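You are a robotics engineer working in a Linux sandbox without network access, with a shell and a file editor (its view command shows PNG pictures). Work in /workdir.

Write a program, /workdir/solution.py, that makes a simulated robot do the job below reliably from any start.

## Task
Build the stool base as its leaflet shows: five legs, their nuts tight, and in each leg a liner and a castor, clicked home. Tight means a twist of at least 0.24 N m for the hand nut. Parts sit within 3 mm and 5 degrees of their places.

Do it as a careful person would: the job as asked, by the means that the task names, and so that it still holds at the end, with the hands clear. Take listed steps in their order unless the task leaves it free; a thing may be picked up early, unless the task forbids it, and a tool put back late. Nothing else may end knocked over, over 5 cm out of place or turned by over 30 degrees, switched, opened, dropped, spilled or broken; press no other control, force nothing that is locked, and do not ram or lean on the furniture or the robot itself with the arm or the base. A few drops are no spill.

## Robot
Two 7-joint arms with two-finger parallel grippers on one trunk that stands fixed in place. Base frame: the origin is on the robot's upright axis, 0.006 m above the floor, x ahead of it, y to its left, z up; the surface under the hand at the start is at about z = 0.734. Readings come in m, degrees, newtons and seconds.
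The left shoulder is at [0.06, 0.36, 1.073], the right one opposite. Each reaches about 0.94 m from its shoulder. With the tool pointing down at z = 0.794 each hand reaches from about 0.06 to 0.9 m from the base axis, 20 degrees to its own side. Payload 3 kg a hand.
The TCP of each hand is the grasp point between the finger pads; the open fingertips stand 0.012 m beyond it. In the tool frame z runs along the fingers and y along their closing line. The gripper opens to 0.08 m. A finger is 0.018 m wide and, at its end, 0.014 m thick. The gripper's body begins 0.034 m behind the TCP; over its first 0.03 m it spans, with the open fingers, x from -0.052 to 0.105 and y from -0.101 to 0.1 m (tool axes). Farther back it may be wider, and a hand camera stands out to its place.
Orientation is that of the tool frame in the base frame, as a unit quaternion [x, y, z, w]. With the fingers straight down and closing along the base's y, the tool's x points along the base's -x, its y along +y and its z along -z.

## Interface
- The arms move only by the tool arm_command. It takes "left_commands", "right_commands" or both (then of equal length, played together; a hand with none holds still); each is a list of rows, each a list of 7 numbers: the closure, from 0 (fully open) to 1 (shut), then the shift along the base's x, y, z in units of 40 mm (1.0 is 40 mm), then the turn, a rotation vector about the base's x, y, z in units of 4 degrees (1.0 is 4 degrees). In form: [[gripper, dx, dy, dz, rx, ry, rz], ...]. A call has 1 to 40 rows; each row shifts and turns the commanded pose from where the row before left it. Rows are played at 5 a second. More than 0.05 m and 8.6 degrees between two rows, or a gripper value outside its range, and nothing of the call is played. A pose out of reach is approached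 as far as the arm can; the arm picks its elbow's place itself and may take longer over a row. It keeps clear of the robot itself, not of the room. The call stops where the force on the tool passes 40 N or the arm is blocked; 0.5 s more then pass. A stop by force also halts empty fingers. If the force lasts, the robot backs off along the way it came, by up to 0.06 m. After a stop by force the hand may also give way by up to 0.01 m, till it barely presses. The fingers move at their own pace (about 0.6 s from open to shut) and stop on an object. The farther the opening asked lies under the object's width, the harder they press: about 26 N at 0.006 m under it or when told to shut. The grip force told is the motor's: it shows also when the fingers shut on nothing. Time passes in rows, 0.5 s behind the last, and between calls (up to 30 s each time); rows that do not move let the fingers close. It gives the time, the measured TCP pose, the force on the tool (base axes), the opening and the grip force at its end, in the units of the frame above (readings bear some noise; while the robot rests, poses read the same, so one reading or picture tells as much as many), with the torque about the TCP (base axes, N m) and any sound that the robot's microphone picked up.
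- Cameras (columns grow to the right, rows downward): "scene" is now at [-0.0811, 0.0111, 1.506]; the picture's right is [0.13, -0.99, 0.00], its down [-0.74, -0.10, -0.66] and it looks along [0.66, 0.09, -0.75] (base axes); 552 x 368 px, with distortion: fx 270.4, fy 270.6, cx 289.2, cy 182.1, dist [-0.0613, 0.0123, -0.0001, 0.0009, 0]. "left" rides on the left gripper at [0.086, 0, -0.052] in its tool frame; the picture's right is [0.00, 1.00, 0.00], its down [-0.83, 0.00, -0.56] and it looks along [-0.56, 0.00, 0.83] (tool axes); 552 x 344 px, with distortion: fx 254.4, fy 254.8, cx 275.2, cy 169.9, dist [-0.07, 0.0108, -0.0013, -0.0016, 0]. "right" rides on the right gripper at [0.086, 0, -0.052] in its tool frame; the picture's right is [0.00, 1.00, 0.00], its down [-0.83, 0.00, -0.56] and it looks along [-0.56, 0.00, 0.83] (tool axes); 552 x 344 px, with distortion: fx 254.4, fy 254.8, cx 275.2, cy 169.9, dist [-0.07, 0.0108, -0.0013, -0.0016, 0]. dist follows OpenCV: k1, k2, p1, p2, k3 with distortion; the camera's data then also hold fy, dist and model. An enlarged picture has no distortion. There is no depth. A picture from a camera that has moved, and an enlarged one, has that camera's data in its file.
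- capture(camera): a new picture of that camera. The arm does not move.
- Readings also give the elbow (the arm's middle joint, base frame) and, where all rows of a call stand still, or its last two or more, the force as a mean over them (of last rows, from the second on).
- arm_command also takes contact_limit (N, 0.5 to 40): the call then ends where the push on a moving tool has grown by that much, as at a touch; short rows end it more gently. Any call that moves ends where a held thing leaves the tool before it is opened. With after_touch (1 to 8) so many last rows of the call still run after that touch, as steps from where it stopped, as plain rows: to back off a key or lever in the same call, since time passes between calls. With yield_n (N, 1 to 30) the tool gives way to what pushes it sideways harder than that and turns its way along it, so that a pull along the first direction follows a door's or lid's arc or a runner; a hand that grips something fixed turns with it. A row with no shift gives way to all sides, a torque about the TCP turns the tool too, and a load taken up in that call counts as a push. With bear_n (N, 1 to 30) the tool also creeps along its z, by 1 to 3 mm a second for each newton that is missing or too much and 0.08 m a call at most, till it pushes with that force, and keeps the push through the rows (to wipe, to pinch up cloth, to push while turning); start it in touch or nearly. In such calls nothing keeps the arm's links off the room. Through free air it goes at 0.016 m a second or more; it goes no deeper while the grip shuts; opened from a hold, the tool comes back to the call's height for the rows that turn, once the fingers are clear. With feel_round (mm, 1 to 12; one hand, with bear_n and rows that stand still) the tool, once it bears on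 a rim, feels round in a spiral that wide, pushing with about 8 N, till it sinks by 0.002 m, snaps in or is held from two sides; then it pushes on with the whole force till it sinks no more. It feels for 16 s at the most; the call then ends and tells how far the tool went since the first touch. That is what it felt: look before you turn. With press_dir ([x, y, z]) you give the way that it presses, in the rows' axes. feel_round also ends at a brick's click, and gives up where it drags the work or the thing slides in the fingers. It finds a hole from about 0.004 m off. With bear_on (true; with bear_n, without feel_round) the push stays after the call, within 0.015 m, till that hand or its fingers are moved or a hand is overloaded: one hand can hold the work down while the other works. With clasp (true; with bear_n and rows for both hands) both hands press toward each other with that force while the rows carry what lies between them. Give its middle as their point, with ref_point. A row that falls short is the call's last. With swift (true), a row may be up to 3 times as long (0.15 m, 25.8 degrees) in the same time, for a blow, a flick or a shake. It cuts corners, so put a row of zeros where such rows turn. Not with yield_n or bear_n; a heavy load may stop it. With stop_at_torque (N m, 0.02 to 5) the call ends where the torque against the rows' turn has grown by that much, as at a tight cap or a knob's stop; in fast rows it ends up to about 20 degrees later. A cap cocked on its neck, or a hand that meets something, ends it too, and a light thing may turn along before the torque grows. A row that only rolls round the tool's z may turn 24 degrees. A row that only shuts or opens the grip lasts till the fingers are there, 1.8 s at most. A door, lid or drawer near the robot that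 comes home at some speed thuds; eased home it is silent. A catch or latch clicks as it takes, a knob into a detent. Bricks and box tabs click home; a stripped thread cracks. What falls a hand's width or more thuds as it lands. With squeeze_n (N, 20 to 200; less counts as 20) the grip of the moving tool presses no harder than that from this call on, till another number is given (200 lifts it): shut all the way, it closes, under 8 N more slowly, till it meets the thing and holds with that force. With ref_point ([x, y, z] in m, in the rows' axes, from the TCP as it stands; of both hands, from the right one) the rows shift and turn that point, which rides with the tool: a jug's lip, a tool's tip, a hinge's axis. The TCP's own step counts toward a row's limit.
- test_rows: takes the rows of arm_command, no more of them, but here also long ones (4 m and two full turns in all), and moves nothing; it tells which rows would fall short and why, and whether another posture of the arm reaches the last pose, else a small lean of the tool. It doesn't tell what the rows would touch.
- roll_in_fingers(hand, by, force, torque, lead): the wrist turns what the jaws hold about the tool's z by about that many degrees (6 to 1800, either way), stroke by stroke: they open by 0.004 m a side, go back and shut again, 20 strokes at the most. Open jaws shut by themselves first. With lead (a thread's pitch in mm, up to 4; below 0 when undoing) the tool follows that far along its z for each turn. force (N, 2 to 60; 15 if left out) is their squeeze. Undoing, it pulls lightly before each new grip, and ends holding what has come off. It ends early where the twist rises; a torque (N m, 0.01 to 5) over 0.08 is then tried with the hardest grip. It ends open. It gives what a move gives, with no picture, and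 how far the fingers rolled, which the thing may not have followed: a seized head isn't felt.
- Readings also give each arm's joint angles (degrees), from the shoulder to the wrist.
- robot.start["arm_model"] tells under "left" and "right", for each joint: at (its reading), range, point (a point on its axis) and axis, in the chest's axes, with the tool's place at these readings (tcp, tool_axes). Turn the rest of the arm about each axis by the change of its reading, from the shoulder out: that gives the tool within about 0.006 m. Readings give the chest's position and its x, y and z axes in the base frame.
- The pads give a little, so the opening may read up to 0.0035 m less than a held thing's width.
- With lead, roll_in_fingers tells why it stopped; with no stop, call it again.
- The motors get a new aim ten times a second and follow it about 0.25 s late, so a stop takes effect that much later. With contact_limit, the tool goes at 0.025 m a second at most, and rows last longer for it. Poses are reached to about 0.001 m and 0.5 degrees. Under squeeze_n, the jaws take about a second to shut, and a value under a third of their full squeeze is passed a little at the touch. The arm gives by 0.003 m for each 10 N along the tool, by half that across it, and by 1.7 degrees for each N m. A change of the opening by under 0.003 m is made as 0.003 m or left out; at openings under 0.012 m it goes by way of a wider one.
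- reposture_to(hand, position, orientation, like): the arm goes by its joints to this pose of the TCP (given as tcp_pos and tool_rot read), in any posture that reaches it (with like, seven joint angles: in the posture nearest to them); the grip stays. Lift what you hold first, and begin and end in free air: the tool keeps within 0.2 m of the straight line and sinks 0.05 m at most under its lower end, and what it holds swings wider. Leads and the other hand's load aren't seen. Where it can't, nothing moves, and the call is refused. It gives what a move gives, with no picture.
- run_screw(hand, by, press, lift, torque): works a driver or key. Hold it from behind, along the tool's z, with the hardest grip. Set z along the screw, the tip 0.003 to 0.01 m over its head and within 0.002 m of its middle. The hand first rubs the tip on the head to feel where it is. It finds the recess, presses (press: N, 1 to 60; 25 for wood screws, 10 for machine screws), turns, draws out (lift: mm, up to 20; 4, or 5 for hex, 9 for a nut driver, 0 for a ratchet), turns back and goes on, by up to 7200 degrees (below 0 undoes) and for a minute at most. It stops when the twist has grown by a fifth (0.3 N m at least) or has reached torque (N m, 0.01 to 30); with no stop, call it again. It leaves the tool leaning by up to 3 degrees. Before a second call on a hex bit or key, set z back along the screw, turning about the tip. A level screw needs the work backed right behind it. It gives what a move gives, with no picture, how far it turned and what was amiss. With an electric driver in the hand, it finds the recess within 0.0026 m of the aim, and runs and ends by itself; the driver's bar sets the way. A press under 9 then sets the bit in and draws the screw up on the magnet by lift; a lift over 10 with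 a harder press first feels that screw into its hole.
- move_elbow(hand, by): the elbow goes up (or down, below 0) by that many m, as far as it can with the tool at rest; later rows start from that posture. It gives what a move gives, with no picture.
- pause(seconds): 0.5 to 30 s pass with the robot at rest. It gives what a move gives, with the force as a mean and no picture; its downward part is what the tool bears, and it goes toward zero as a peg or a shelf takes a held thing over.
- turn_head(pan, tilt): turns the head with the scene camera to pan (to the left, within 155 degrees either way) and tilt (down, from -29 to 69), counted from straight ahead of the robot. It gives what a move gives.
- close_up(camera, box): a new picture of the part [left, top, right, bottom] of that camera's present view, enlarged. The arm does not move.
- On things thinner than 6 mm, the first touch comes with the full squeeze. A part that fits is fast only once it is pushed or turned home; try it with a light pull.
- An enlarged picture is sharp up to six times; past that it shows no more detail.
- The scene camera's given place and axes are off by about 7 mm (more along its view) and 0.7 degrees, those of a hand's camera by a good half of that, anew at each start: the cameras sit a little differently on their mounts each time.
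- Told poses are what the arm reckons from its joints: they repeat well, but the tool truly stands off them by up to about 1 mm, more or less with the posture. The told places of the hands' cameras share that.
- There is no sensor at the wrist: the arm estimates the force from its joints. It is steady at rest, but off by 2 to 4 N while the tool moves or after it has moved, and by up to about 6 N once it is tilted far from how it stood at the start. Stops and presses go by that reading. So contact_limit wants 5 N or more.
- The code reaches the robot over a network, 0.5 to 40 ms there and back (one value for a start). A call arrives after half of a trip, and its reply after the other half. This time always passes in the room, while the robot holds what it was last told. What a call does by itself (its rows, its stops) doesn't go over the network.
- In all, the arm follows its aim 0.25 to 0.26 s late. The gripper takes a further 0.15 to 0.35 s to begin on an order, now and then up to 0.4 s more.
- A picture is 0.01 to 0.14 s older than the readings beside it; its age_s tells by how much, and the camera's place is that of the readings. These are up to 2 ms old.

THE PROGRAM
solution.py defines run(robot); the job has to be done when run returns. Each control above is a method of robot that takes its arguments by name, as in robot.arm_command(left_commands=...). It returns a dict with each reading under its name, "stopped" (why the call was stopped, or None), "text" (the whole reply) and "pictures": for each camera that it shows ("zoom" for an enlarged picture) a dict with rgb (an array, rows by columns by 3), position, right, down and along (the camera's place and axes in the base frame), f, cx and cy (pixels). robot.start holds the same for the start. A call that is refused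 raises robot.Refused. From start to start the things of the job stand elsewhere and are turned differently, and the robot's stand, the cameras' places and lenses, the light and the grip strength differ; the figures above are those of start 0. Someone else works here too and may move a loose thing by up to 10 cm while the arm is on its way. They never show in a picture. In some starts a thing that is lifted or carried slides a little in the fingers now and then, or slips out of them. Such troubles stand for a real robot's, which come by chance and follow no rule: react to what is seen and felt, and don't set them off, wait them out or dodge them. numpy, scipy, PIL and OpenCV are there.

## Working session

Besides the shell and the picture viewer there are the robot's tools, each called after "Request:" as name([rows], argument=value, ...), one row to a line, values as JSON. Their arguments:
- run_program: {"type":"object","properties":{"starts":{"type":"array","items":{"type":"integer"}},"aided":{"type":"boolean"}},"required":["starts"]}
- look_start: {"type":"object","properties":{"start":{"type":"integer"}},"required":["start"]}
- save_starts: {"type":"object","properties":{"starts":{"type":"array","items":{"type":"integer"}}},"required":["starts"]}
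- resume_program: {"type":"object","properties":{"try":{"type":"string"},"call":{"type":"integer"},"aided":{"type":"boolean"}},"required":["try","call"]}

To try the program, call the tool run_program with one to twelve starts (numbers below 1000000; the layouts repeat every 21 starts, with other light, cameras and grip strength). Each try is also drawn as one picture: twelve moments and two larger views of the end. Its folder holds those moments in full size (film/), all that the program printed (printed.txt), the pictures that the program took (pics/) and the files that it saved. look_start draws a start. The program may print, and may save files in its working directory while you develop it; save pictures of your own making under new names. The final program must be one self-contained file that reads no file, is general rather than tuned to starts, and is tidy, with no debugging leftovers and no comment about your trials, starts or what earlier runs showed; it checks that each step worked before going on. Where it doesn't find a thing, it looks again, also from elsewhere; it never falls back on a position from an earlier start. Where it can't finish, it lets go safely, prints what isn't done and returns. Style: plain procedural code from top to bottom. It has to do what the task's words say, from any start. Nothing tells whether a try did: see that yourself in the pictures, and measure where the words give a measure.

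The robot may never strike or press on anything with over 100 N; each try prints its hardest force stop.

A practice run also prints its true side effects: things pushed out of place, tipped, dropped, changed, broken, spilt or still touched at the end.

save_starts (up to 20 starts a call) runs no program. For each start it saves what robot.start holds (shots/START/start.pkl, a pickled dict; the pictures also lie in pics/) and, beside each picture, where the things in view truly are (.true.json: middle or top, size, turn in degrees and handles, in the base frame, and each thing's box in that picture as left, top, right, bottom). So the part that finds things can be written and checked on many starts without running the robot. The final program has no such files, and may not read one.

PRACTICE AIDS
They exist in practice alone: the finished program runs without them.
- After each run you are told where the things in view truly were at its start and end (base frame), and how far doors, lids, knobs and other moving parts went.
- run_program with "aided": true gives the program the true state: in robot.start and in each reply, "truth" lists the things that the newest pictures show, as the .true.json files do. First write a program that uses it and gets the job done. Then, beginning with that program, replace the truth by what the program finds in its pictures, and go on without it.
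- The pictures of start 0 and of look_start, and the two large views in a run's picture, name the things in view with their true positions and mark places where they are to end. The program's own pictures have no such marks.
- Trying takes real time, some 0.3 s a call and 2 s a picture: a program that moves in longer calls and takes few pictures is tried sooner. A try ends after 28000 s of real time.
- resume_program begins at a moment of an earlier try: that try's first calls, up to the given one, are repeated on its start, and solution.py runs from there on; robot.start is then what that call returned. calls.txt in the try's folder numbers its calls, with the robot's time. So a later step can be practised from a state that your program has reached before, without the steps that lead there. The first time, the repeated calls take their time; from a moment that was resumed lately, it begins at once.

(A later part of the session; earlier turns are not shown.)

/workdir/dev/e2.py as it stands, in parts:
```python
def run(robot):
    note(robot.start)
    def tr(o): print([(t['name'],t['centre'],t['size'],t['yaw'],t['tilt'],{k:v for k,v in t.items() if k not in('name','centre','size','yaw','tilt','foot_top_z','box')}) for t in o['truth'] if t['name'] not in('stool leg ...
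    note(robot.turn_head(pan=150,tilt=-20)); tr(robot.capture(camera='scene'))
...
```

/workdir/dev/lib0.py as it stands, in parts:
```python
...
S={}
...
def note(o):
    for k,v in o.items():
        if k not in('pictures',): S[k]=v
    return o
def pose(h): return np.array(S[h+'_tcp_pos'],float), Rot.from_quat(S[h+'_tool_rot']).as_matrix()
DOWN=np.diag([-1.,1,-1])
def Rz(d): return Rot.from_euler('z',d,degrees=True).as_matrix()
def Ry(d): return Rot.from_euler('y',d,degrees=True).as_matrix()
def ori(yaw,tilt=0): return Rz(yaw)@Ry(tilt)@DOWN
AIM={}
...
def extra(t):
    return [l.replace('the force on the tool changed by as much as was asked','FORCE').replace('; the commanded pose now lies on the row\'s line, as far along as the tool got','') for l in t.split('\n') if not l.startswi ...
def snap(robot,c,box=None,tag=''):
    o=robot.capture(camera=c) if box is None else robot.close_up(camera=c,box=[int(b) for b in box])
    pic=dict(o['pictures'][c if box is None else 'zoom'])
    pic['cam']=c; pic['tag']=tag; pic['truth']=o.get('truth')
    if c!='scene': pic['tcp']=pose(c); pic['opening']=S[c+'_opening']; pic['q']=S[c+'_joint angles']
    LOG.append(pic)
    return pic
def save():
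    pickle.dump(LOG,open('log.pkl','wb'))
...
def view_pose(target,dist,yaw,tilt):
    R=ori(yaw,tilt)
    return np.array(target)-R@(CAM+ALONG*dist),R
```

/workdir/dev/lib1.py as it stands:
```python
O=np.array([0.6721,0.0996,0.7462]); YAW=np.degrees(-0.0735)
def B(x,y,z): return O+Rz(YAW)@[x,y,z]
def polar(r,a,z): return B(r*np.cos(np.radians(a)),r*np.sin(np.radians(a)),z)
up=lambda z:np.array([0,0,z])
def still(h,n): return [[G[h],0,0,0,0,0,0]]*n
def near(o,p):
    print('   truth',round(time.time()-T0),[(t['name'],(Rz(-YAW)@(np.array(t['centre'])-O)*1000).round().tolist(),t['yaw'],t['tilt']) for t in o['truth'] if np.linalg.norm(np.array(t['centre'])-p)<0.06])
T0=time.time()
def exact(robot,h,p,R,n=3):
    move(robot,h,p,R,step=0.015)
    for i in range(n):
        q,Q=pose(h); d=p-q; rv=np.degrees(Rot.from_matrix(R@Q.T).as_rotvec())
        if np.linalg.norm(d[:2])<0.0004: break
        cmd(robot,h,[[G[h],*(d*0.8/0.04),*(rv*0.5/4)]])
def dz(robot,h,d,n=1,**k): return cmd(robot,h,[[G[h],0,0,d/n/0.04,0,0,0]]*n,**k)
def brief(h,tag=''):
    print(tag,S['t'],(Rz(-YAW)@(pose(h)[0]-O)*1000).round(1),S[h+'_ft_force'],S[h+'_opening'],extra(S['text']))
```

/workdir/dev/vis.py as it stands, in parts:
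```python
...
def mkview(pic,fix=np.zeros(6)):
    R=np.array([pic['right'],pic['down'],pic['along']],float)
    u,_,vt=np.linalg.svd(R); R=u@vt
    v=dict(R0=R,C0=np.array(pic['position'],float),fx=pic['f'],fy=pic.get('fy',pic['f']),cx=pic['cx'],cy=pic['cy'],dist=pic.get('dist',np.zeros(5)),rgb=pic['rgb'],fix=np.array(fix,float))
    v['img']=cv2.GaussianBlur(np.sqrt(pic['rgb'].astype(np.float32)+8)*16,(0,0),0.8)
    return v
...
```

View /workdir/pics/a.png

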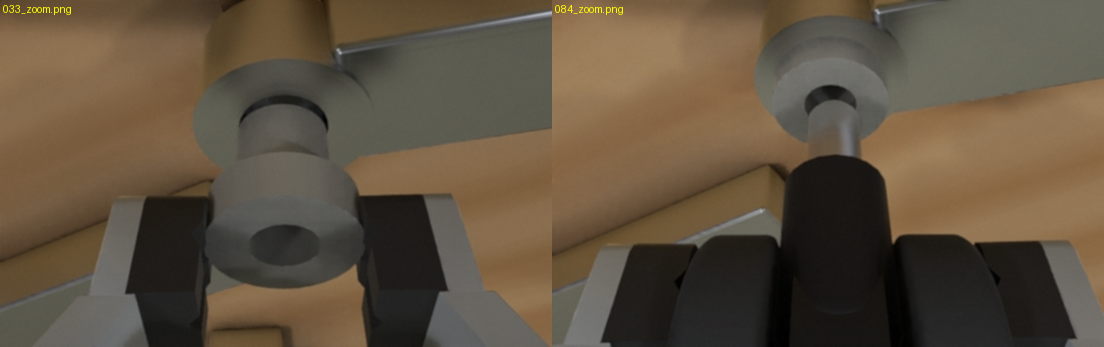

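```bash
cd /workdir/dev
cat > kinlib.py <<'E'
import numpy as np
from scipy.spatial.transform import Rotation as Rot
ARMS={}
def read_arms(start):
    for hand in ('left','right'):
        m={k:np.array(v,float) for k,v in start['arm_model'][hand].items()}
        m['point']=m['point']+start['chest position']; m['tcp']=m['tcp']+start['chest position']
        m['tool']=Rot.from_matrix(m['tool_axes'].T).as_matrix()
        m['axis']/=np.linalg.norm(m['axis'],axis=1,keepdims=True)
        ARMS[hand]=m
def chain(hand,q):
    m=ARMS[hand]; n=len(q)
    R=np.tile(np.eye(3),(n,1,1)); t=np.zeros((n,3)); pts=[];axs=[]
    for j in range(7):
        a,p=m['axis'][j],m['point'][j]
        pts.append(R@p+t); axs.append(R@a)
        K=np.cross(np.eye(3),a); th=np.radians(q[:,j]-m['at'][j])[:,None,None]
        R=R@(np.eye(3)+np.sin(th)*K+(1-np.cos(th))*(K@K))
        t=pts[-1]-R@p
    return R@m['tcp']+t,R@m['tool'],np.stack(pts,1),np.stack(axs,1)
def ik(hand,P,R,its=30):
    m=ARMS[hand]; n=len(P)
    d=P-0.2*R[:,:,2]-m['point'][0]
    q=np.tile([0,25,0,110,0,50,-45.],(n,1)); q[:,0]=np.degrees(np.arctan2(d[:,1],d[:,0]))*m['axis'][0,2]
    _,Q,_,ax=chain(hand,q)
    q[:,6]+=np.degrees((Rot.from_matrix(R@Q.transpose(0,2,1)).as_rotvec()*ax[:,6]).sum(1))
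    lo=np.array([-150,-60,-80,29,-140,-25,-999]);hi=np.array([150,95,80,158,140,130,999])
    for it in range(its):
        p,Q,pt,ax=chain(hand,q)
        e=np.c_[P-p,0.25*Rot.from_matrix(R@Q.transpose(0,2,1)).as_rotvec(),-0.02*np.radians(q[:,2])]
        J=np.concatenate([np.cross(ax,p[:,None]-pt),0.25*ax,np.tile(0.02*np.eye(7)[2][:,None],(n,1,1))],2)
        dq=np.degrees(np.linalg.solve(J@J.transpose(0,2,1)+(1e-5+0.2*(e*e).sum(1))[:,None,None]*np.eye(7),J@e[:,:,None])[:,:,0])
        q=np.clip(q+dq,lo,hi)
    q[:,6]=(q[:,6]+225)%360-225
    return q,np.linalg.norm(e[:,:6],axis=1)
E
cat > c1.py <<'E'
def goto(robot,h,p,R):
    q,e=ik(h,np.array([p]),np.array([R])); t=S['t']; q0=np.array(S[h+'_joint angles'])
    if e[0]>0.002 or abs(q[0,6]+45)>160: print('noik',p,q.round(),e); return False
    try:
        note(robot.reposture_to(hand=h,position=[float(x) for x in p],orientation=Rot.from_matrix(R).as_quat().tolist(),like=q[0].tolist()))
    except robot.Refused as ex:
        print('refused',ex,q.round()); return False
    AIM[h]=None
    print('goto',h,'dt',round(S['t']-t,1),'dq',abs(q[0]-q0).max().round(),'qerr',abs(q[0]-S[h+'_joint angles']).max().round(),'perr',(np.linalg.norm(pose(h)[0]-p)*1000).round(1),q[0].round(),extra(S['text']),round(time.time()-T0))
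    return True
def zoom_on(robot,h,c,r,tag):
    k=robot.start['pictures'][h]
    if h=='scene': C,A=k['position'],np.array([k['right'],k['down'],k['along']])
    else:
        p0=np.array(robot.start[h+'_tcp_pos']);R0=Rot.from_quat(robot.start[h+'_tool_rot']).as_matrix(); p,R=pose(h)
        C=p+R@R0.T@(k['position']-p0); A=np.array([k['right'],k['down'],k['along']])@R0@R.T
    q=A@(c-C); x=q[:2]/q[2]; u=x*(1+k['dist'][0]*(x@x))*k['f']+[k['cx'],k['cy']]; s=r/q[2]*k['f']
    H,W=k['rgb'].shape[:2]
    box=[max(0,u[0]-1.5*s),max(0,u[1]-s),min(W,u[0]+1.5*s),min(H,u[1]+s)]
    return snap(robot,h,box,tag)
def run(robot):
    global O,YAW
    note(robot.start); read_arms(robot.start); print('wall',time.time()%100000)
    l=np.array(sorted(t['centre'] for t in S['truth'] if t['name']=='socket liner')); d=l[-1]-l[0]
    YAW=np.degrees(np.arctan2(d[1],d[0])); O=l[0]-Rz(YAW)@[-0.2028,0.3365,0.02]
    goto(robot,'left',[0.35,0.62,1.1],ori(0)); goto(robot,'right',[0.35,-0.62,1.1],ori(0))
    snap(robot,'scene',tag='all')
    zoom_on(robot,'scene',B(0,0,0.03),0.09,'shub')
    for x,y in((-0.13,0.42),(0.13,0.42),(-0.13,0.12),(0.13,0.12),(-0.13,-0.3),(0.13,-0.3)): zoom_on(robot,'scene',B(x,y,0.02),0.16,'tile')
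    note(robot.turn_head(pan=150,tilt=-20)); robot.capture(camera='scene')
    for h in('right','left'):
        sh=ARMS[h]['point'][0]; c=B(0,0,0.035); az=np.degrees(np.arctan2(*(c-sh)[1::-1]))
        for back,side,z,yaw,lean in((0.12,0,0.10,0,0),(0.10,0.05,0.13,-70,10),(0.10,-0.05,0.13,70,10),(0.12,0,0.16,0,-22)):
            if goto(robot,h,c+Rz(az)@[-back,side,z],Rz(az)@Ry(-abs(lean))@ori(yaw)): zoom_on(robot,h,c,0.085,'hub')
        for x,y in(((-0.12,-0.32),(0.1,-0.32)) if h=='right' else((-0.15,0.14),(0.13,0.2),(0.1,0.42),(-0.13,0.45))):
            c=B(x,y,0.02); az=np.degrees(np.arctan2(*(c-sh)[1::-1]))
            for lean in(30,20,10,0,-10,-20):
                p,R=view_pose(c,0.3,az,lean)
                if ik(h,np.array([p]),np.array([R]))[0][0,3]>45: break
            if goto(robot,h,p,R): snap(robot,h,tag='over'); snap(robot,h,[106,40,446,250],tag='overz')
        if h=='right': goto(robot,'right',[0.35,-0.62,1.1],ori(-90,-30)); robot.capture(camera='right')
    save(); print('wall',time.time()%100000)
E
cat lib0.py lib1.py kinlib.py c1.py > ../solution.py
python3 - <<'E'
import pickle,time
from kinlib import *
from lib0 import ori
np.set_printoptions(precision=4,suppress=True,linewidth=160)
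read_arms(pickle.load(open('../shots/0/start.pkl','rb')))
print(chain('left',np.array([[31.0, 46.8, 11.8, 87.9, -13.1, 43.5, 14.1]]))[:2], Rot.from_quat([0.293, 0.956, -0.007, 0.027]).as_matrix())
for h in ('left','right'):
  R=np.array([ori(y,t) for t in (0,-45) for y in range(0,360,60)]); P=np.tile([0.6,0,0.8],(len(R),1))
  t=time.time(); q,e=ik(h,P,R); print(np.c_[q.round(),e*1000],time.time()-t)
E
```

```text
(array([[ 0.6033, -0.1075,  0.823 ]]), array([[[-0.8264,  0.5612,  0.0469],
        [ 0.5604,  0.8277, -0.0287],
        [-0.0549,  0.0025, -0.9985]]])) [[-0.8269  0.5603  0.0475]
 [ 0.5595  0.8283 -0.0292]
 [-0.0557  0.0024 -0.9984]]
[[  34.       39.       -0.      104.        0.       37.       34.        0.    ]
 [  34.       39.        0.      104.        0.       37.       94.        0.    ]
 [  34.       39.       -0.      104.        0.       37.     -206.        0.    ]
 [  34.       39.       -0.      104.        0.       37.     -146.        0.    ]
 [  34.       39.        0.      104.        0.       37.      -86.        0.    ]
 [  34.       39.        0.      104.        0.       37.      -26.        0.    ]
 [  53.       51.       -3.      104.       80.      -25.      -35.       39.9949]
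 [  44.       47.        0.       91.      -49.       65.     -225.        0.    ]
 [  39.       81.       -0.       29.      -16.      115.     -202.       20.2511]
 [  27.       72.        0.       44.       20.      105.     -155.        0.    ]
 [  24.       45.       -0.       96.       55.       60.     -134.        0.    ]
 [  18.       48.        2.      113.      -60.      -25.       23.       36.4309]] 0.011731147766113281
[[  34.       39.        0.      104.       -0.       37.       34.        0.    ]
 [  34.       39.        0.      104.       -0.       37.      -26.        0.    ]
 [  34.       39.       -0.      104.       -0.       37.      -86.        0.    ]
 [  34.       39.        0.      104.       -0.       37.     -146.        0.    ]
 [  34.       39.        0.      104.       -0.       37.     -206.        0.    ]
 [  34.       39.        0.      104.       -0.       37.       94.        0.    ]
 [  53.       51.       -3.      104.       80.      -25.      -35.       39.9617]
 [  18.       48.        2.      113.      -60.      -25.       23.       36.4153]
 [  24.       45.        0.       96.       55.       60.     -134.        0.    ]
 [  27.       72.       -0.       44.       20.      105.     -155.        0.    ]
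 [  39.       81.       -0.       29.      -16.      115.     -202.       20.1496]
 [  44.       47.       -0.       91.      -49.       65.     -225.        0.    ]] 0.011008024215698242
```

Request:
run_program(starts=[2,3,5,7], aided=true)

```text
start 2: the program ran to its end; ended at 47 s after 48 calls; force stops 0; side effects: none; picture: runs/012_start2/film.png
truly, at the start (base frame, m): stool leg middle [0.53, -0.149, 0.764], turned -89.0 degrees; socket liner middle [0.541, 0.487, 0.772], turned -90.0 degrees; stool leg middle [0.61, -0.212, 0.764], turned -90.0 degrees; socket liner middle [0.617, 0.486, 0.772], turned -90.0 degrees; stool leg middle [0.68, -0.212, 0.764], turned -90.0 degrees; socket liner middle [0.693, 0.486, 0.772], turned -90.0 degrees; stool leg middle [0.846, -0.201, 0.764], turned 162.0 degrees; socket liner middle [0.769, 0.486, 0.772], turned -90.0 degrees; stool leg middle [0.903, -0.094, 0.764], turned 169.0 degrees; socket liner middle [0.845, 0.486, 0.772], turned -90.0 degrees; hand nut middle [0.541, 0.428, 0.785], turned -90.0 degrees; new castor middle [0.556, 0.549, 0.793], turned -90.0 degrees; hand nut middle [0.617, 0.427, 0.785], turned -90.0 degrees; new castor middle [0.545, 0.288, 0.775], turned 50.0 degrees; hand nut middle [0.693, 0.427, 0.785], turned -90.0 degrees; new castor middle [0.663, 0.28, 0.775], turned 132.0 degrees
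truly, at the end (base frame, m): socket liner middle [0.541, 0.487, 0.772], turned -90.0 degrees; socket liner middle [0.617, 0.486, 0.772], turned -90.0 degrees; socket liner middle [0.693, 0.486, 0.772], turned -90.0 degrees; socket liner middle [0.769, 0.486, 0.772], turned -90.0 degrees; hand nut middle [0.541, 0.428, 0.785], turned -90.0 degrees; new castor middle [0.556, 0.549, 0.793], turned -90.0 degrees; hand nut middle [0.617, 0.427, 0.785], turned -90.0 degrees; new castor middle [0.545, 0.288, 0.775], turned 50.0 degrees; hand nut middle [0.693, 0.427, 0.785], turned -90.0 degrees; new castor middle [0.663, 0.28, 0.775], turned 132.0 degrees; hand nut middle [0.769, 0.427, 0.785], turned -90.0 degrees; new castor middle [0.817, 0.339, 0.775], turned 150.0 degrees; hand nut middle [0.845, 0.427, 0.785], turned -90.0 degrees; new castor middle [0.931, 0.56, 0.775], turned 41.0 degrees; glass cloth middle [0.852, 0.743, 0.749], its own corners [[0.68, 0.864, 0.742], [0.678, 0.616, 0.743], [1.026, 0.617, 0.746], [1.023, 0.868, 0.745]], 69% lying open
wall 25401.127136945724
goto left dt 2.1 dq 46.0 qerr 0.0 perr 0.9 [-42. -29.  -0. 143.   0.  66. -42.] [] 1
goto right dt 2.9 dq 55.0 qerr 0.0 perr 1.0 [-42. -29.  -0. 143.  -0.  66. -42.] [] 3
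goto right dt 3.7 dq 79.0 qerr 1.0 perr 0.9 [37. 44.  0. 80. -0. 56. -0.] [] 9
goto right dt 2.5 dq 74.0 qerr 0.0 perr 0.3 [41. 41. -0. 84. -1. 45. 75.] [] 11
goto right dt 5.0 dq 149.0 qerr 2.0 perr 0.5 [ 33.  41.  -0.  84.   1.  45. -75.] [] 14
goto right dt 2.5 dq 73.0 qerr 0.0 perr 0.3 [ 37.  31.   0. 101.  -0.  26.  -0.] [] 16
goto right dt 2.4 dq 72.0 qerr 0.0 perr 0.6 [19. 38. -0. 74. -0. 98. -0.] [] 18
goto right dt 1.6 dq 36.0 qerr 2.0 perr 0.3 [14. 36.  0. 81. -0. 63. -0.] [] 19
goto right dt 2.9 dq 76.0 qerr 0.0 perr 1.1 [-34. -39.   0. 156. -33.  50.  75.] [] 22
goto left dt 2.5 dq 59.0 qerr 1.0 perr 0.5 [ 17.  22.  -0. 118.   0.  40.  -0.] [] 24
goto left dt 2.6 dq 76.0 qerr 1.0 perr 0.7 [ 12.  19.   0. 120.   2.  31. -76.] [] 25
goto left dt 4.3 dq 152.0 qerr 1.0 perr 0.8 [ 22.  19.  -0. 120.  -2.  31.  76.] [] 28
goto left dt 2.5 dq 76.0 qerr 1.0 perr 0.3 [ 17.  11.   0. 133.   0.  14.   0.] [] 30
goto left dt 2.5 dq 77.0 qerr 0.0 perr 0.3 [ 7. 26. -0. 92.  0. 91. -0.] [] 32
goto left dt 1.6 dq 27.0 qerr 0.0 perr 0.7 [ 1. 38.  0. 78.  0. 64. -0.] [] 33
goto left dt 1.2 dq 16.0 qerr 0.0 perr 1.5 [-15.  38.  -0.  78.   0.  64.  -0.] [] 35
goto left dt 1.6 dq 36.0 qerr 1.0 perr 0.1 [-23.  41.   0.  69.   0. 100.  -0.] [] 36
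wall 25438.12539625168

start 3: the program ran to its end; ended at 51 s after 48 calls; force stops 0; side effects: none; picture: runs/012_start3/film.png
truly, at the start (base frame, m): stool leg middle [0.472, -0.312, 0.756], turned -90.0 degrees; socket liner middle [0.467, 0.387, 0.764], turned -90.0 degrees; stool leg middle [0.542, -0.311, 0.756], turned -90.0 degrees; socket liner middle [0.543, 0.387, 0.764], turned -90.0 degrees; stool leg middle [0.612, -0.311, 0.756], turned -90.0 degrees; socket liner middle [0.619, 0.388, 0.764], turned -90.0 degrees; stool leg middle [0.682, -0.31, 0.756], turned -90.0 degrees; socket liner middle [0.695, 0.388, 0.764], turned -90.0 degrees; stool leg middle [0.844, -0.258, 0.756], turned 36.0 degrees; socket liner middle [0.771, 0.389, 0.764], turned -90.0 degrees; hand nut middle [0.467, 0.328, 0.776], turned -90.0 degrees; new castor middle [0.607, 0.261, 0.78], turned 175.0 degrees; hand nut middle [0.543, 0.328, 0.776], turned -90.0 degrees; new castor middle [0.463, 0.236, 0.766], turned -58.0 degrees; hand nut middle [0.619, 0.329, 0.776], turned -90.0 degrees; new castor middle [0.555, 0.511, 0.754], turned 176.0 degrees
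truly, at the end (base frame, m): socket liner middle [0.467, 0.387, 0.764], turned -90.0 degrees; socket liner middle [0.543, 0.387, 0.764], turned -90.0 degrees; socket liner middle [0.619, 0.388, 0.764], turned -90.0 degrees; socket liner middle [0.771, 0.389, 0.764], turned -90.0 degrees; hand nut middle [0.467, 0.328, 0.776], turned -90.0 degrees; new castor middle [0.607, 0.261, 0.78], turned 175.0 degrees; hand nut middle [0.543, 0.328, 0.776], turned -90.0 degrees; new castor middle [0.463, 0.236, 0.766], turned -58.0 degrees; hand nut middle [0.619, 0.329, 0.776], turned -90.0 degrees; new castor middle [0.555, 0.511, 0.754], turned 176.0 degrees; hand nut middle [0.695, 0.329, 0.776], turned -90.0 degrees; new castor middle [0.694, 0.238, 0.766], turned -27.0 degrees; hand nut middle [0.771, 0.33, 0.776], turned -90.0 degrees; new castor middle [0.856, 0.388, 0.766], turned -119.0 degrees; glass cloth middle [0.775, 0.646, 0.741], its own corners [[0.602, 0.765, 0.734], [0.602, 0.517, 0.735], [0.95, 0.521, 0.737], [0.945, 0.772, 0.737]], 69% lying open; lever middle [0.62, -0.642, 0.769], turned -90.0 degrees
wall 25401.049710273743
goto left dt 3.0 dq 56.0 qerr 0.0 perr 0.8 [-42. -29.   0. 143.   0.  66. -42.] [] 2
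goto right dt 2.8 dq 54.0 qerr 0.0 perr 1.1 [-42. -29.  -0. 143.  -0.  66. -42.] [] 3
goto right dt 2.9 dq 76.0 qerr 0.0 perr 0.9 [ 34.  26.   0. 112.   0.  41.  -0.] [] 10
goto right dt 2.6 dq 76.0 qerr 2.0 perr 0.7 [ 39.  23.  -0. 115.  -2.  32.  76.] [] 11
goto right dt 5.0 dq 151.0 qerr 2.0 perr 0.4 [ 29.  23.  -0. 115.   2.  32. -76.] [] 14
goto right dt 2.5 dq 74.0 qerr 1.0 perr 0.6 [ 34.  15.  -0. 128.   0.  15.  -0.] [] 16
goto right dt 2.4 dq 72.0 qerr 0.0 perr 0.3 [ 10.  21.   0. 102.  -0.  87.  -0.] [] 18
goto right dt 2.4 dq 56.0 qerr 1.0 perr 0.7 [ 7. 54.  0. 47.  0. 99. -0.] [] 20
goto right dt 3.8 dq 110.0 qerr 0.0 perr 0.7 [-34. -39.  -0. 156. -33.  50.  75.] [] 22
goto left dt 3.4 dq 69.0 qerr 0.0 perr 0.4 [ 27.  19.   0. 124.   0.  37.   0.] [] 25
goto left dt 2.6 dq 76.0 qerr 3.0 perr 0.6 [ 22.  16.  -0. 127.   2.  27. -77.] [] 27
goto left dt 4.3 dq 152.0 qerr 0.0 perr 0.5 [ 32.  16.   0. 127.  -2.  27.  77.] [] 29
goto left dt 2.5 dq 77.0 qerr 2.0 perr 0.3 [ 27.   8.  -0. 139.   0.  11.   0.] [] 31
goto left dt 2.5 dq 74.0 qerr 0.0 perr 0.4 [ 20.  19.  -0. 105.   0.  86.   0.] [] 33
goto left dt 1.7 dq 31.0 qerr 0.0 perr 0.7 [ 8. 39. -0. 74.  0. 77.  0.] [] 35
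goto left dt 1.5 dq 25.0 qerr 1.0 perr 0.6 [-9. 53. -0. 48.  0. 99.  0.] [] 36
goto left dt 2.3 dq 54.0 qerr 2.0 perr 0.6 [-16.  20.   0. 103.   0.  87.   0.] [] 38
wall 25439.951265335083

start 5: the program ran to its end; ended at 47 s after 48 calls; force stops 0; side effects: none; picture: runs/012_start5/film.png
truly, at the start (base frame, m): stool leg middle [0.462, -0.175, 0.771], turned -103.0 degrees; socket liner middle [0.559, 0.389, 0.782], turned -95.0 degrees; stool leg middle [0.57, -0.214, 0.774], turned -106.0 degrees; socket liner middle [0.635, 0.382, 0.782], turned -95.0 degrees; stool leg middle [0.633, -0.319, 0.774], turned -95.0 degrees; socket liner middle [0.71, 0.375, 0.782], turned -95.0 degrees; stool leg middle [0.703, -0.326, 0.774], turned -95.0 degrees; socket liner middle [0.786, 0.368, 0.782], turned -95.0 degrees; stool leg middle [0.855, -0.323, 0.774], turned 25.0 degrees; socket liner middle [0.862, 0.361, 0.782], turned -95.0 degrees; hand nut middle [0.554, 0.331, 0.794], turned -95.0 degrees; new castor middle [0.528, 0.274, 0.784], turned -174.0 degrees; hand nut middle [0.629, 0.324, 0.794], turned -95.0 degrees; new castor middle [0.66, 0.511, 0.772], turned -54.0 degrees; hand nut middle [0.705, 0.316, 0.794], turned -95.0 degrees; new castor middle [0.731, 0.437, 0.803], turned -95.0 degrees
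truly, at the end (base frame, m): socket liner middle [0.559, 0.389, 0.782], turned -95.0 degrees; socket liner middle [0.635, 0.382, 0.782], turned -95.0 degrees; socket liner middle [0.71, 0.375, 0.782], turned -95.0 degrees; hand nut middle [0.554, 0.331, 0.794], turned -95.0 degrees; new castor middle [0.528, 0.274, 0.784], turned -174.0 degrees; hand nut middle [0.629, 0.324, 0.794], turned -95.0 degrees; new castor middle [0.66, 0.511, 0.772], turned -54.0 degrees; hand nut middle [0.705, 0.316, 0.794], turned -95.0 degrees; new castor middle [0.731, 0.437, 0.803], turned -95.0 degrees; hand nut middle [0.781, 0.309, 0.794], turned -95.0 degrees; new castor middle [0.829, 0.17, 0.784], turned -21.0 degrees; hand nut middle [0.856, 0.302, 0.794], turned -95.0 degrees; new castor middle [0.736, 0.184, 0.784], turned -130.0 degrees; glass cloth middle [0.892, 0.616, 0.759], its own corners [[0.732, 0.752, 0.752], [0.707, 0.505, 0.752], [1.053, 0.474, 0.755], [1.074, 0.725, 0.755]], 69% lying open; lever middle [0.607, -0.649, 0.787], turned -95.0 degrees
wall 25400.892194271088
goto left dt 2.2 dq 56.0 qerr 1.0 perr 0.6 [-42. -29.   0. 143.   0.  66. -42.] [] 1
goto right dt 2.4 dq 64.0 qerr 0.0 perr 0.8 [-42. -29.  -0. 143.  -0.  66. -42.] [] 3
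goto right dt 2.8 dq 73.0 qerr 1.0 perr 0.7 [ 31.  31.   0. 102.  -0.  47.   0.] [] 9
goto right dt 2.5 dq 75.0 qerr 0.0 perr 0.5 [ 35.  27.  -0. 105.  -1.  37.  75.] [] 11
goto right dt 4.3 dq 151.0 qerr 0.0 perr 0.6 [ 26.  27.  -0. 105.   1.  37. -75.] [] 13
goto right dt 2.6 dq 75.0 qerr 1.0 perr 0.2 [ 31.  19.   0. 119.  -0.  20.   0.] [] 15
goto right dt 2.4 dq 71.0 qerr 0.0 perr 0.6 [10. 24.  0. 94. -0. 91. -0.] [] 17
goto right dt 1.4 dq 20.0 qerr 2.0 perr 0.3 [ 5. 37. -0. 74. -0. 78.  0.] [] 18
goto right dt 3.1 dq 82.0 qerr 1.0 perr 0.8 [-34. -39.   0. 156. -33.  50.  75.] [] 21
goto left dt 3.5 dq 69.0 qerr 1.0 perr 0.2 [ 26.  25.   0. 111.  -0.  44.   0.] [] 23
goto left dt 3.3 dq 76.0 qerr 2.0 perr 1.0 [ 21.  22.   0. 113.   1.  34. -76.] [] 25
goto left dt 4.3 dq 150.0 qerr 2.0 perr 0.7 [ 30.  22.  -0. 113.  -1.  34.  76.] [] 28
goto left dt 2.5 dq 75.0 qerr 2.0 perr 0.8 [ 26.  14.  -0. 126.  -0.  18.   0.] [] 30
goto left dt 2.6 dq 77.0 qerr 1.0 perr 0.8 [18. 30. -0. 85. -0. 95.  0.] [] 31
goto left dt 1.5 dq 27.0 qerr 1.0 perr 0.9 [10. 42. -0. 71. -0. 68.  0.] [] 33
goto left dt 1.3 dq 16.0 qerr 0.0 perr 0.8 [-6. 38.  0. 77. -0. 65.  0.] [] 35
goto left dt 1.6 dq 35.0 qerr 1.0 perr 0.4 [-13.  39.   0.  71.  -0. 100.   0.] [] 36
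wall 25437.8775908947

start 7: the program ran to its end; ended at 51 s after 48 calls; force stops 0; side effects: none; picture: runs/012_start7/film.png
truly, at the start (base frame, m): stool leg middle [0.402, -0.292, 0.762], turned -85.0 degrees; socket liner middle [0.339, 0.403, 0.77], turned -85.0 degrees; stool leg middle [0.472, -0.286, 0.762], turned -85.0 degrees; socket liner middle [0.415, 0.41, 0.77], turned -85.0 degrees; stool leg middle [0.552, -0.236, 0.762], turned 98.0 degrees; socket liner middle [0.491, 0.417, 0.77], turned -85.0 degrees; stool leg middle [0.611, -0.273, 0.762], turned -85.0 degrees; socket liner middle [0.566, 0.424, 0.77], turned -85.0 degrees; stool leg middle [0.763, -0.138, 0.762], turned -163.0 degrees; socket liner middle [0.642, 0.431, 0.77], turned -85.0 degrees; hand nut middle [0.345, 0.345, 0.782], turned -85.0 degrees; new castor middle [0.286, 0.517, 0.76], turned -131.0 degrees; hand nut middle [0.42, 0.351, 0.782], turned -85.0 degrees; new castor middle [0.424, 0.474, 0.791], turned -85.0 degrees; hand nut middle [0.496, 0.358, 0.782], turned -85.0 degrees; new castor middle [0.456, 0.216, 0.772], turned -90.0 degrees
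truly, at the end (base frame, m): socket liner middle [0.339, 0.403, 0.77], turned -85.0 degrees; socket liner middle [0.415, 0.41, 0.77], turned -85.0 degrees; socket liner middle [0.491, 0.417, 0.77], turned -85.0 degrees; socket liner middle [0.566, 0.424, 0.77], turned -85.0 degrees; hand nut middle [0.345, 0.345, 0.782], turned -85.0 degrees; new castor middle [0.286, 0.517, 0.76], turned -131.0 degrees; hand nut middle [0.42, 0.351, 0.782], turned -85.0 degrees; new castor middle [0.424, 0.474, 0.791], turned -85.0 degrees; hand nut middle [0.496, 0.358, 0.782], turned -85.0 degrees; new castor middle [0.456, 0.216, 0.772], turned -90.0 degrees; hand nut middle [0.572, 0.365, 0.782], turned -85.0 degrees; new castor middle [0.522, 0.298, 0.772], turned 131.0 degrees; hand nut middle [0.647, 0.372, 0.782], turned -85.0 degrees; new castor middle [0.776, 0.244, 0.772], turned 5.0 degrees; glass cloth middle [0.625, 0.687, 0.747], its own corners [[0.443, 0.792, 0.74], [0.463, 0.544, 0.74], [0.81, 0.577, 0.743], [0.784, 0.828, 0.743]], 69% lying open; lever middle [0.577, -0.609, 0.775], turned -85.0 degrees
wall 25401.101578712463
goto left dt 2.9 dq 57.0 qerr 1.0 perr 0.9 [-42. -29.   0. 143.  -0.  66. -42.] [] 2
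goto right dt 2.9 dq 51.0 qerr 0.0 perr 1.3 [-42. -29.   0. 143.  -0.  66. -42.] [] 3
goto right dt 3.8 dq 83.0 qerr 2.0 perr 0.9 [ 41.  18.   0. 125.  -0.  37.   0.] [] 10
goto right dt 2.5 dq 76.0 qerr 1.0 perr 0.1 [ 46.  15.   0. 128.  -2.  28.  77.] [] 11
goto right dt 4.4 dq 153.0 qerr 4.0 perr 0.7 [ 36.  15.  -0. 128.   2.  28. -77.] [] 14
goto right dt 2.5 dq 75.0 qerr 4.0 perr 0.3 [ 41.   7.   0. 140.  -0.  12.   0.] [] 16
goto right dt 2.6 dq 71.0 qerr 4.0 perr 0.7 [ 15.  10.   0. 117.  -0.  83.  -0.] [] 17
goto right dt 1.9 dq 38.0 qerr 1.0 perr 0.8 [12. 35. -0. 79. -0. 86. -0.] [] 19
goto right dt 2.9 dq 77.0 qerr 0.0 perr 0.6 [-34. -39.  -0. 156. -33.  50.  75.] [] 21
goto left dt 3.5 dq 71.0 qerr 8.0 perr 0.6 [ 28.   4.   0. 145.  -0.  30.   0.] [] 24
goto left dt 2.6 dq 79.0 qerr 9.0 perr 0.7 [ 22.   1.  -0. 147.   3.  22. -78.] [] 26
goto left dt 4.4 dq 157.0 qerr 12.0 perr 0.2 [ 34.   1.   0. 147.  -3.  22.  78.] [] 28
goto left dt 2.6 dq 79.0 qerr 3.0 perr 0.3 [ 28.  -8.   0. 158.  -0.   8.   0.] [] 30
goto left dt 2.5 dq 73.0 qerr 1.0 perr 1.1 [ 23.   1.   0. 129.  -0.  80.   0.] [] 32
goto left dt 2.8 dq 71.0 qerr 2.0 perr 0.7 [  6.  47.  -0.  59.  -0. 104.   0.] [] 34
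goto left dt 1.3 dq 22.0 qerr 1.0 perr 1.5 [-15.  38.   0.  74.  -0.  98.   0.] [] 36
goto left dt 2.4 dq 56.0 qerr 6.0 perr 0.9 [-25.   0.  -0. 130.  -0.  80.   0.] [] 38
wall 25439.555998563766
```

```bash
cd /workdir; grep wall runs/01[2-5]*/printed.txt; cat runs/012*/printed.txt | cut -c1-200
```

```text
runs/012_start2/printed.txt:wall 25401.127136945724
runs/012_start2/printed.txt:wall 25438.12539625168
runs/012_start3/printed.txt:wall 25401.049710273743
runs/012_start3/printed.txt:wall 25439.951265335083
runs/012_start5/printed.txt:wall 25400.892194271088
runs/012_start5/printed.txt:wall 25437.8775908947
runs/012_start7/printed.txt:wall 25401.101578712463
runs/012_start7/printed.txt:wall 25439.555998563766
wall 25401.127136945724
goto left dt 2.1 dq 46.0 qerr 0.0 perr 0.9 [-42. -29.  -0. 143.   0.  66. -42.] [] 1
goto right dt 2.9 dq 55.0 qerr 0.0 perr 1.0 [-42. -29.  -0. 143.  -0.  66. -42.] [] 3
goto right dt 3.7 dq 79.0 qerr 1.0 perr 0.9 [37. 44.  0. 80. -0. 56. -0.] [] 9
goto right dt 2.5 dq 74.0 qerr 0.0 perr 0.3 [41. 41. -0. 84. -1. 45. 75.] [] 11
goto right dt 5.0 dq 149.0 qerr 2.0 perr 0.5 [ 33.  41.  -0.  84.   1.  45. -75.] [] 14
goto right dt 2.5 dq 73.0 qerr 0.0 perr 0.3 [ 37.  31.   0. 101.  -0.  26.  -0.] [] 16
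goto right dt 2.4 dq 72.0 qerr 0.0 perr 0.6 [19. 38. -0. 74. -0. 98. -0.] [] 18
goto right dt 1.6 dq 36.0 qerr 2.0 perr 0.3 [14. 36.  0. 81. -0. 63. -0.] [] 19
goto right dt 2.9 dq 76.0 qerr 0.0 perr 1.1 [-34. -39.   0. 156. -33.  50.  75.] [] 22
goto left dt 2.5 dq 59.0 qerr 1.0 perr 0.5 [ 17.  22.  -0. 118.   0.  40.  -0.] [] 24
goto left dt 2.6 dq 76.0 qerr 1.0 perr 0.7 [ 12.  19.   0. 120.   2.  31. -76.] [] 25
goto left dt 4.3 dq 152.0 qerr 1.0 perr 0.8 [ 22.  19.  -0. 120.  -2.  31.  76.] [] 28
goto left dt 2.5 dq 76.0 qerr 1.0 perr 0.3 [ 17.  11.   0. 133.   0.  14.   0.] [] 30
goto left dt 2.5 dq 77.0 qerr 0.0 perr 0.3 [ 7. 26. -0. 92.  0. 91. -0.] [] 32
goto left dt 1.6 dq 27.0 qerr 0.0 perr 0.7 [ 1. 38.  0. 78.  0. 64. -0.] [] 33
goto left dt 1.2 dq 16.0 qerr 0.0 perr 1.5 [-15.  38.  -0.  78.   0.  64.  -0.] [] 35
goto left dt 1.6 dq 36.0 qerr 1.0 perr 0.1 [-23.  41.   0.  69.   0. 100.  -0.] [] 36
wall 25438.12539625168
wall 25401.049710273743
goto left dt 3.0 dq 56.0 qerr 0.0 perr 0.8 [-42. -29.   0. 143.   0.  66. -42.] [] 2
goto right dt 2.8 dq 54.0 qerr 0.0 perr 1.1 [-42. -29.  -0. 143.  -0.  66. -42.] [] 3
goto right dt 2.9 dq 76.0 qerr 0.0 perr 0.9 [ 34.  26.   0. 112.   0.  41.  -0.] [] 10
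goto right dt 2.6 dq 76.0 qerr 2.0 perr 0.7 [ 39.  23.  -0. 115.  -2.  32.  76.] [] 11
goto right dt 5.0 dq 151.0 qerr 2.0 perr 0.4 [ 29.  23.  -0. 115.   2.  32. -76.] [] 14
goto right dt 2.5 dq 74.0 qerr 1.0 perr 0.6 [ 34.  15.  -0. 128.   0.  15.  -0.] [] 16
goto right dt 2.4 dq 72.0 qerr 0.0 perr 0.3 [ 10.  21.   0. 102.  -0.  87.  -0.] [] 18
goto right dt 2.4 dq 56.0 qerr 1.0 perr 0.7 [ 7. 54.  0. 47.  0. 99. -0.] [] 20
goto right dt 3.8 dq 110.0 qerr 0.0 perr 0.7 [-34. -39.  -0. 156. -33.  50.  75.] [] 22
goto left dt 3.4 dq 69.0 qerr 0.0 perr 0.4 [ 27.  19.   0. 124.   0.  37.   0.] [] 25
goto left dt 2.6 dq 76.0 qerr 3.0 perr 0.6 [ 22.  16.  -0. 127.   2.  27. -77.] [] 27
goto left dt 4.3 dq 152.0 qerr 0.0 perr 0.5 [ 32.  16.   0. 127.  -2.  27.  77.] [] 29
goto left dt 2.5 dq 77.0 qerr 2.0 perr 0.3 [ 27.   8.  -0. 139.   0.  11.   0.] [] 31
goto left dt 2.5 dq 74.0 qerr 0.0 perr 0.4 [ 20.  19.  -0. 105.   0.  86.   0.] [] 33
goto left dt 1.7 dq 31.0 qerr 0.0 perr 0.7 [ 8. 39. -0. 74.  0. 77.  0.] [] 35
goto left dt 1.5 dq 25.0 qerr 1.0 perr 0.6 [-9. 53. -0. 48.  0. 99.  0.] [] 36
goto left dt 2.3 dq 54.0 qerr 2.0 perr 0.6 [-16.  20.   0. 103.   0.  87.   0.] [] 38
wall 25439.951265335083
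wall 25400.892194271088
goto left dt 2.2 dq 56.0 qerr 1.0 perr 0.6 [-42. -29.   0. 143.   0.  66. -42.] [] 1
goto right dt 2.4 dq 64.0 qerr 0.0 perr 0.8 [-42. -29.  -0. 143.  -0.  66. -42.] [] 3
goto right dt 2.8 dq 73.0 qerr 1.0 perr 0.7 [ 31.  31.   0. 102.  -0.  47.   0.] [] 9
goto right dt 2.5 dq 75.0 qerr 0.0 perr 0.5 [ 35.  27.  -0. 105.  -1.  37.  75.] [] 11
goto right dt 4.3 dq 151.0 qerr 0.0 perr 0.6 [ 26.  27.  -0. 105.   1.  37. -75.] [] 13
goto right dt 2.6 dq 75.0 qerr 1.0 perr 0.2 [ 31.  19.   0. 119.  -0.  20.   0.] [] 15
goto right dt 2.4 dq 71.0 qerr 0.0 perr 0.6 [10. 24.  0. 94. -0. 91. -0.] [] 17
goto right dt 1.4 dq 20.0 qerr 2.0 perr 0.3 [ 5. 37. -0. 74. -0. 78.  0.] [] 18
goto right dt 3.1 dq 82.0 qerr 1.0 perr 0.8 [-34. -39.   0. 156. -33.  50.  75.] [] 21
goto left dt 3.5 dq 69.0 qerr 1.0 perr 0.2 [ 26.  25.   0. 111.  -0.  44.   0.] [] 23
goto left dt 3.3 dq 76.0 qerr 2.0 perr 1.0 [ 21.  22.   0. 113.   1.  34. -76.] [] 25
goto left dt 4.3 dq 150.0 qerr 2.0 perr 0.7 [ 30.  22.  -0. 113.  -1.  34.  76.] [] 28
goto left dt 2.5 dq 75.0 qerr 2.0 perr 0.8 [ 26.  14.  -0. 126.  -0.  18.   0.] [] 30
goto left dt 2.6 dq 77.0 qerr 1.0 perr 0.8 [18. 30. -0. 85. -0. 95.  0.] [] 31
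goto left dt 1.5 dq 27.0 qerr 1.0 perr 0.9 [10. 42. -0. 71. -0. 68.  0.] [] 33
goto left dt 1.3 dq 16.0 qerr 0.0 perr 0.8 [-6. 38.  0. 77. -0. 65.  0.] [] 35
goto left dt 1.6 dq 35.0 qerr 1.0 perr 0.4 [-13.  39.   0.  71.  -0. 100.   0.] [] 36
wall 25437.8775908947
wall 25401.101578712463
goto left dt 2.9 dq 57.0 qerr 1.0 perr 0.9 [-42. -29.   0. 143.  -0.  66. -42.] [] 2
goto right dt 2.9 dq 51.0 qerr 0.0 perr 1.3 [-42. -29.   0. 143.  -0.  66. -42.] [] 3
goto right dt 3.8 dq 83.0 qerr 2.0 perr 0.9 [ 41.  18.   0. 125.  -0.  37.   0.] [] 10
goto right dt 2.5 dq 76.0 qerr 1.0 perr 0.1 [ 46.  15.   0. 128.  -2.  28.  77.] [] 11
goto right dt 4.4 dq 153.0 qerr 4.0 perr 0.7 [ 36.  15.  -0. 128.   2.  28. -77.] [] 14
goto right dt 2.5 dq 75.0 qerr 4.0 perr 0.3 [ 41.   7.   0. 140.  -0.  12.   0.] [] 16
goto right dt 2.6 dq 71.0 qerr 4.0 perr 0.7 [ 15.  10.   0. 117.  -0.  83.  -0.] [] 17
goto right dt 1.9 dq 38.0 qerr 1.0 perr 0.8 [12. 35. -0. 79. -0. 86. -0.] [] 19
goto right dt 2.9 dq 77.0 qerr 0.0 perr 0.6 [-34. -39.  -0. 156. -33.  50.  75.] [] 21
goto left dt 3.5 dq 71.0 qerr 8.0 perr 0.6 [ 28.   4.   0. 145.  -0.  30.   0.] [] 24
goto left dt 2.6 dq 79.0 qerr 9.0 perr 0.7 [ 22.   1.  -0. 147.   3.  22. -78.] [] 26
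goto left dt 4.4 dq 157.0 qerr 12.0 perr 0.2 [ 34.   1.   0. 147.  -3.  22.  78.] [] 28
goto left dt 2.6 dq 79.0 qerr 3.0 perr 0.3 [ 28.  -8.   0. 158.  -0.   8.   0.] [] 30
goto left dt 2.5 dq 73.0 qerr 1.0 perr 1.1 [ 23.   1.   0. 129.  -0.  80.   0.] [] 32
goto left dt 2.8 dq 71.0 qerr 2.0 perr 0.7 [  6.  47.  -0.  59.  -0. 104.   0.] [] 34
goto left dt 1.3 dq 22.0 qerr 1.0 perr 1.5 [-15.  38.   0.  74.  -0.  98.   0.] [] 36
goto left dt 2.4 dq 56.0 qerr 6.0 perr 0.9 [-25.   0.  -0. 130.  -0.  80.   0.] [] 38
wall 25439.555998563766
```

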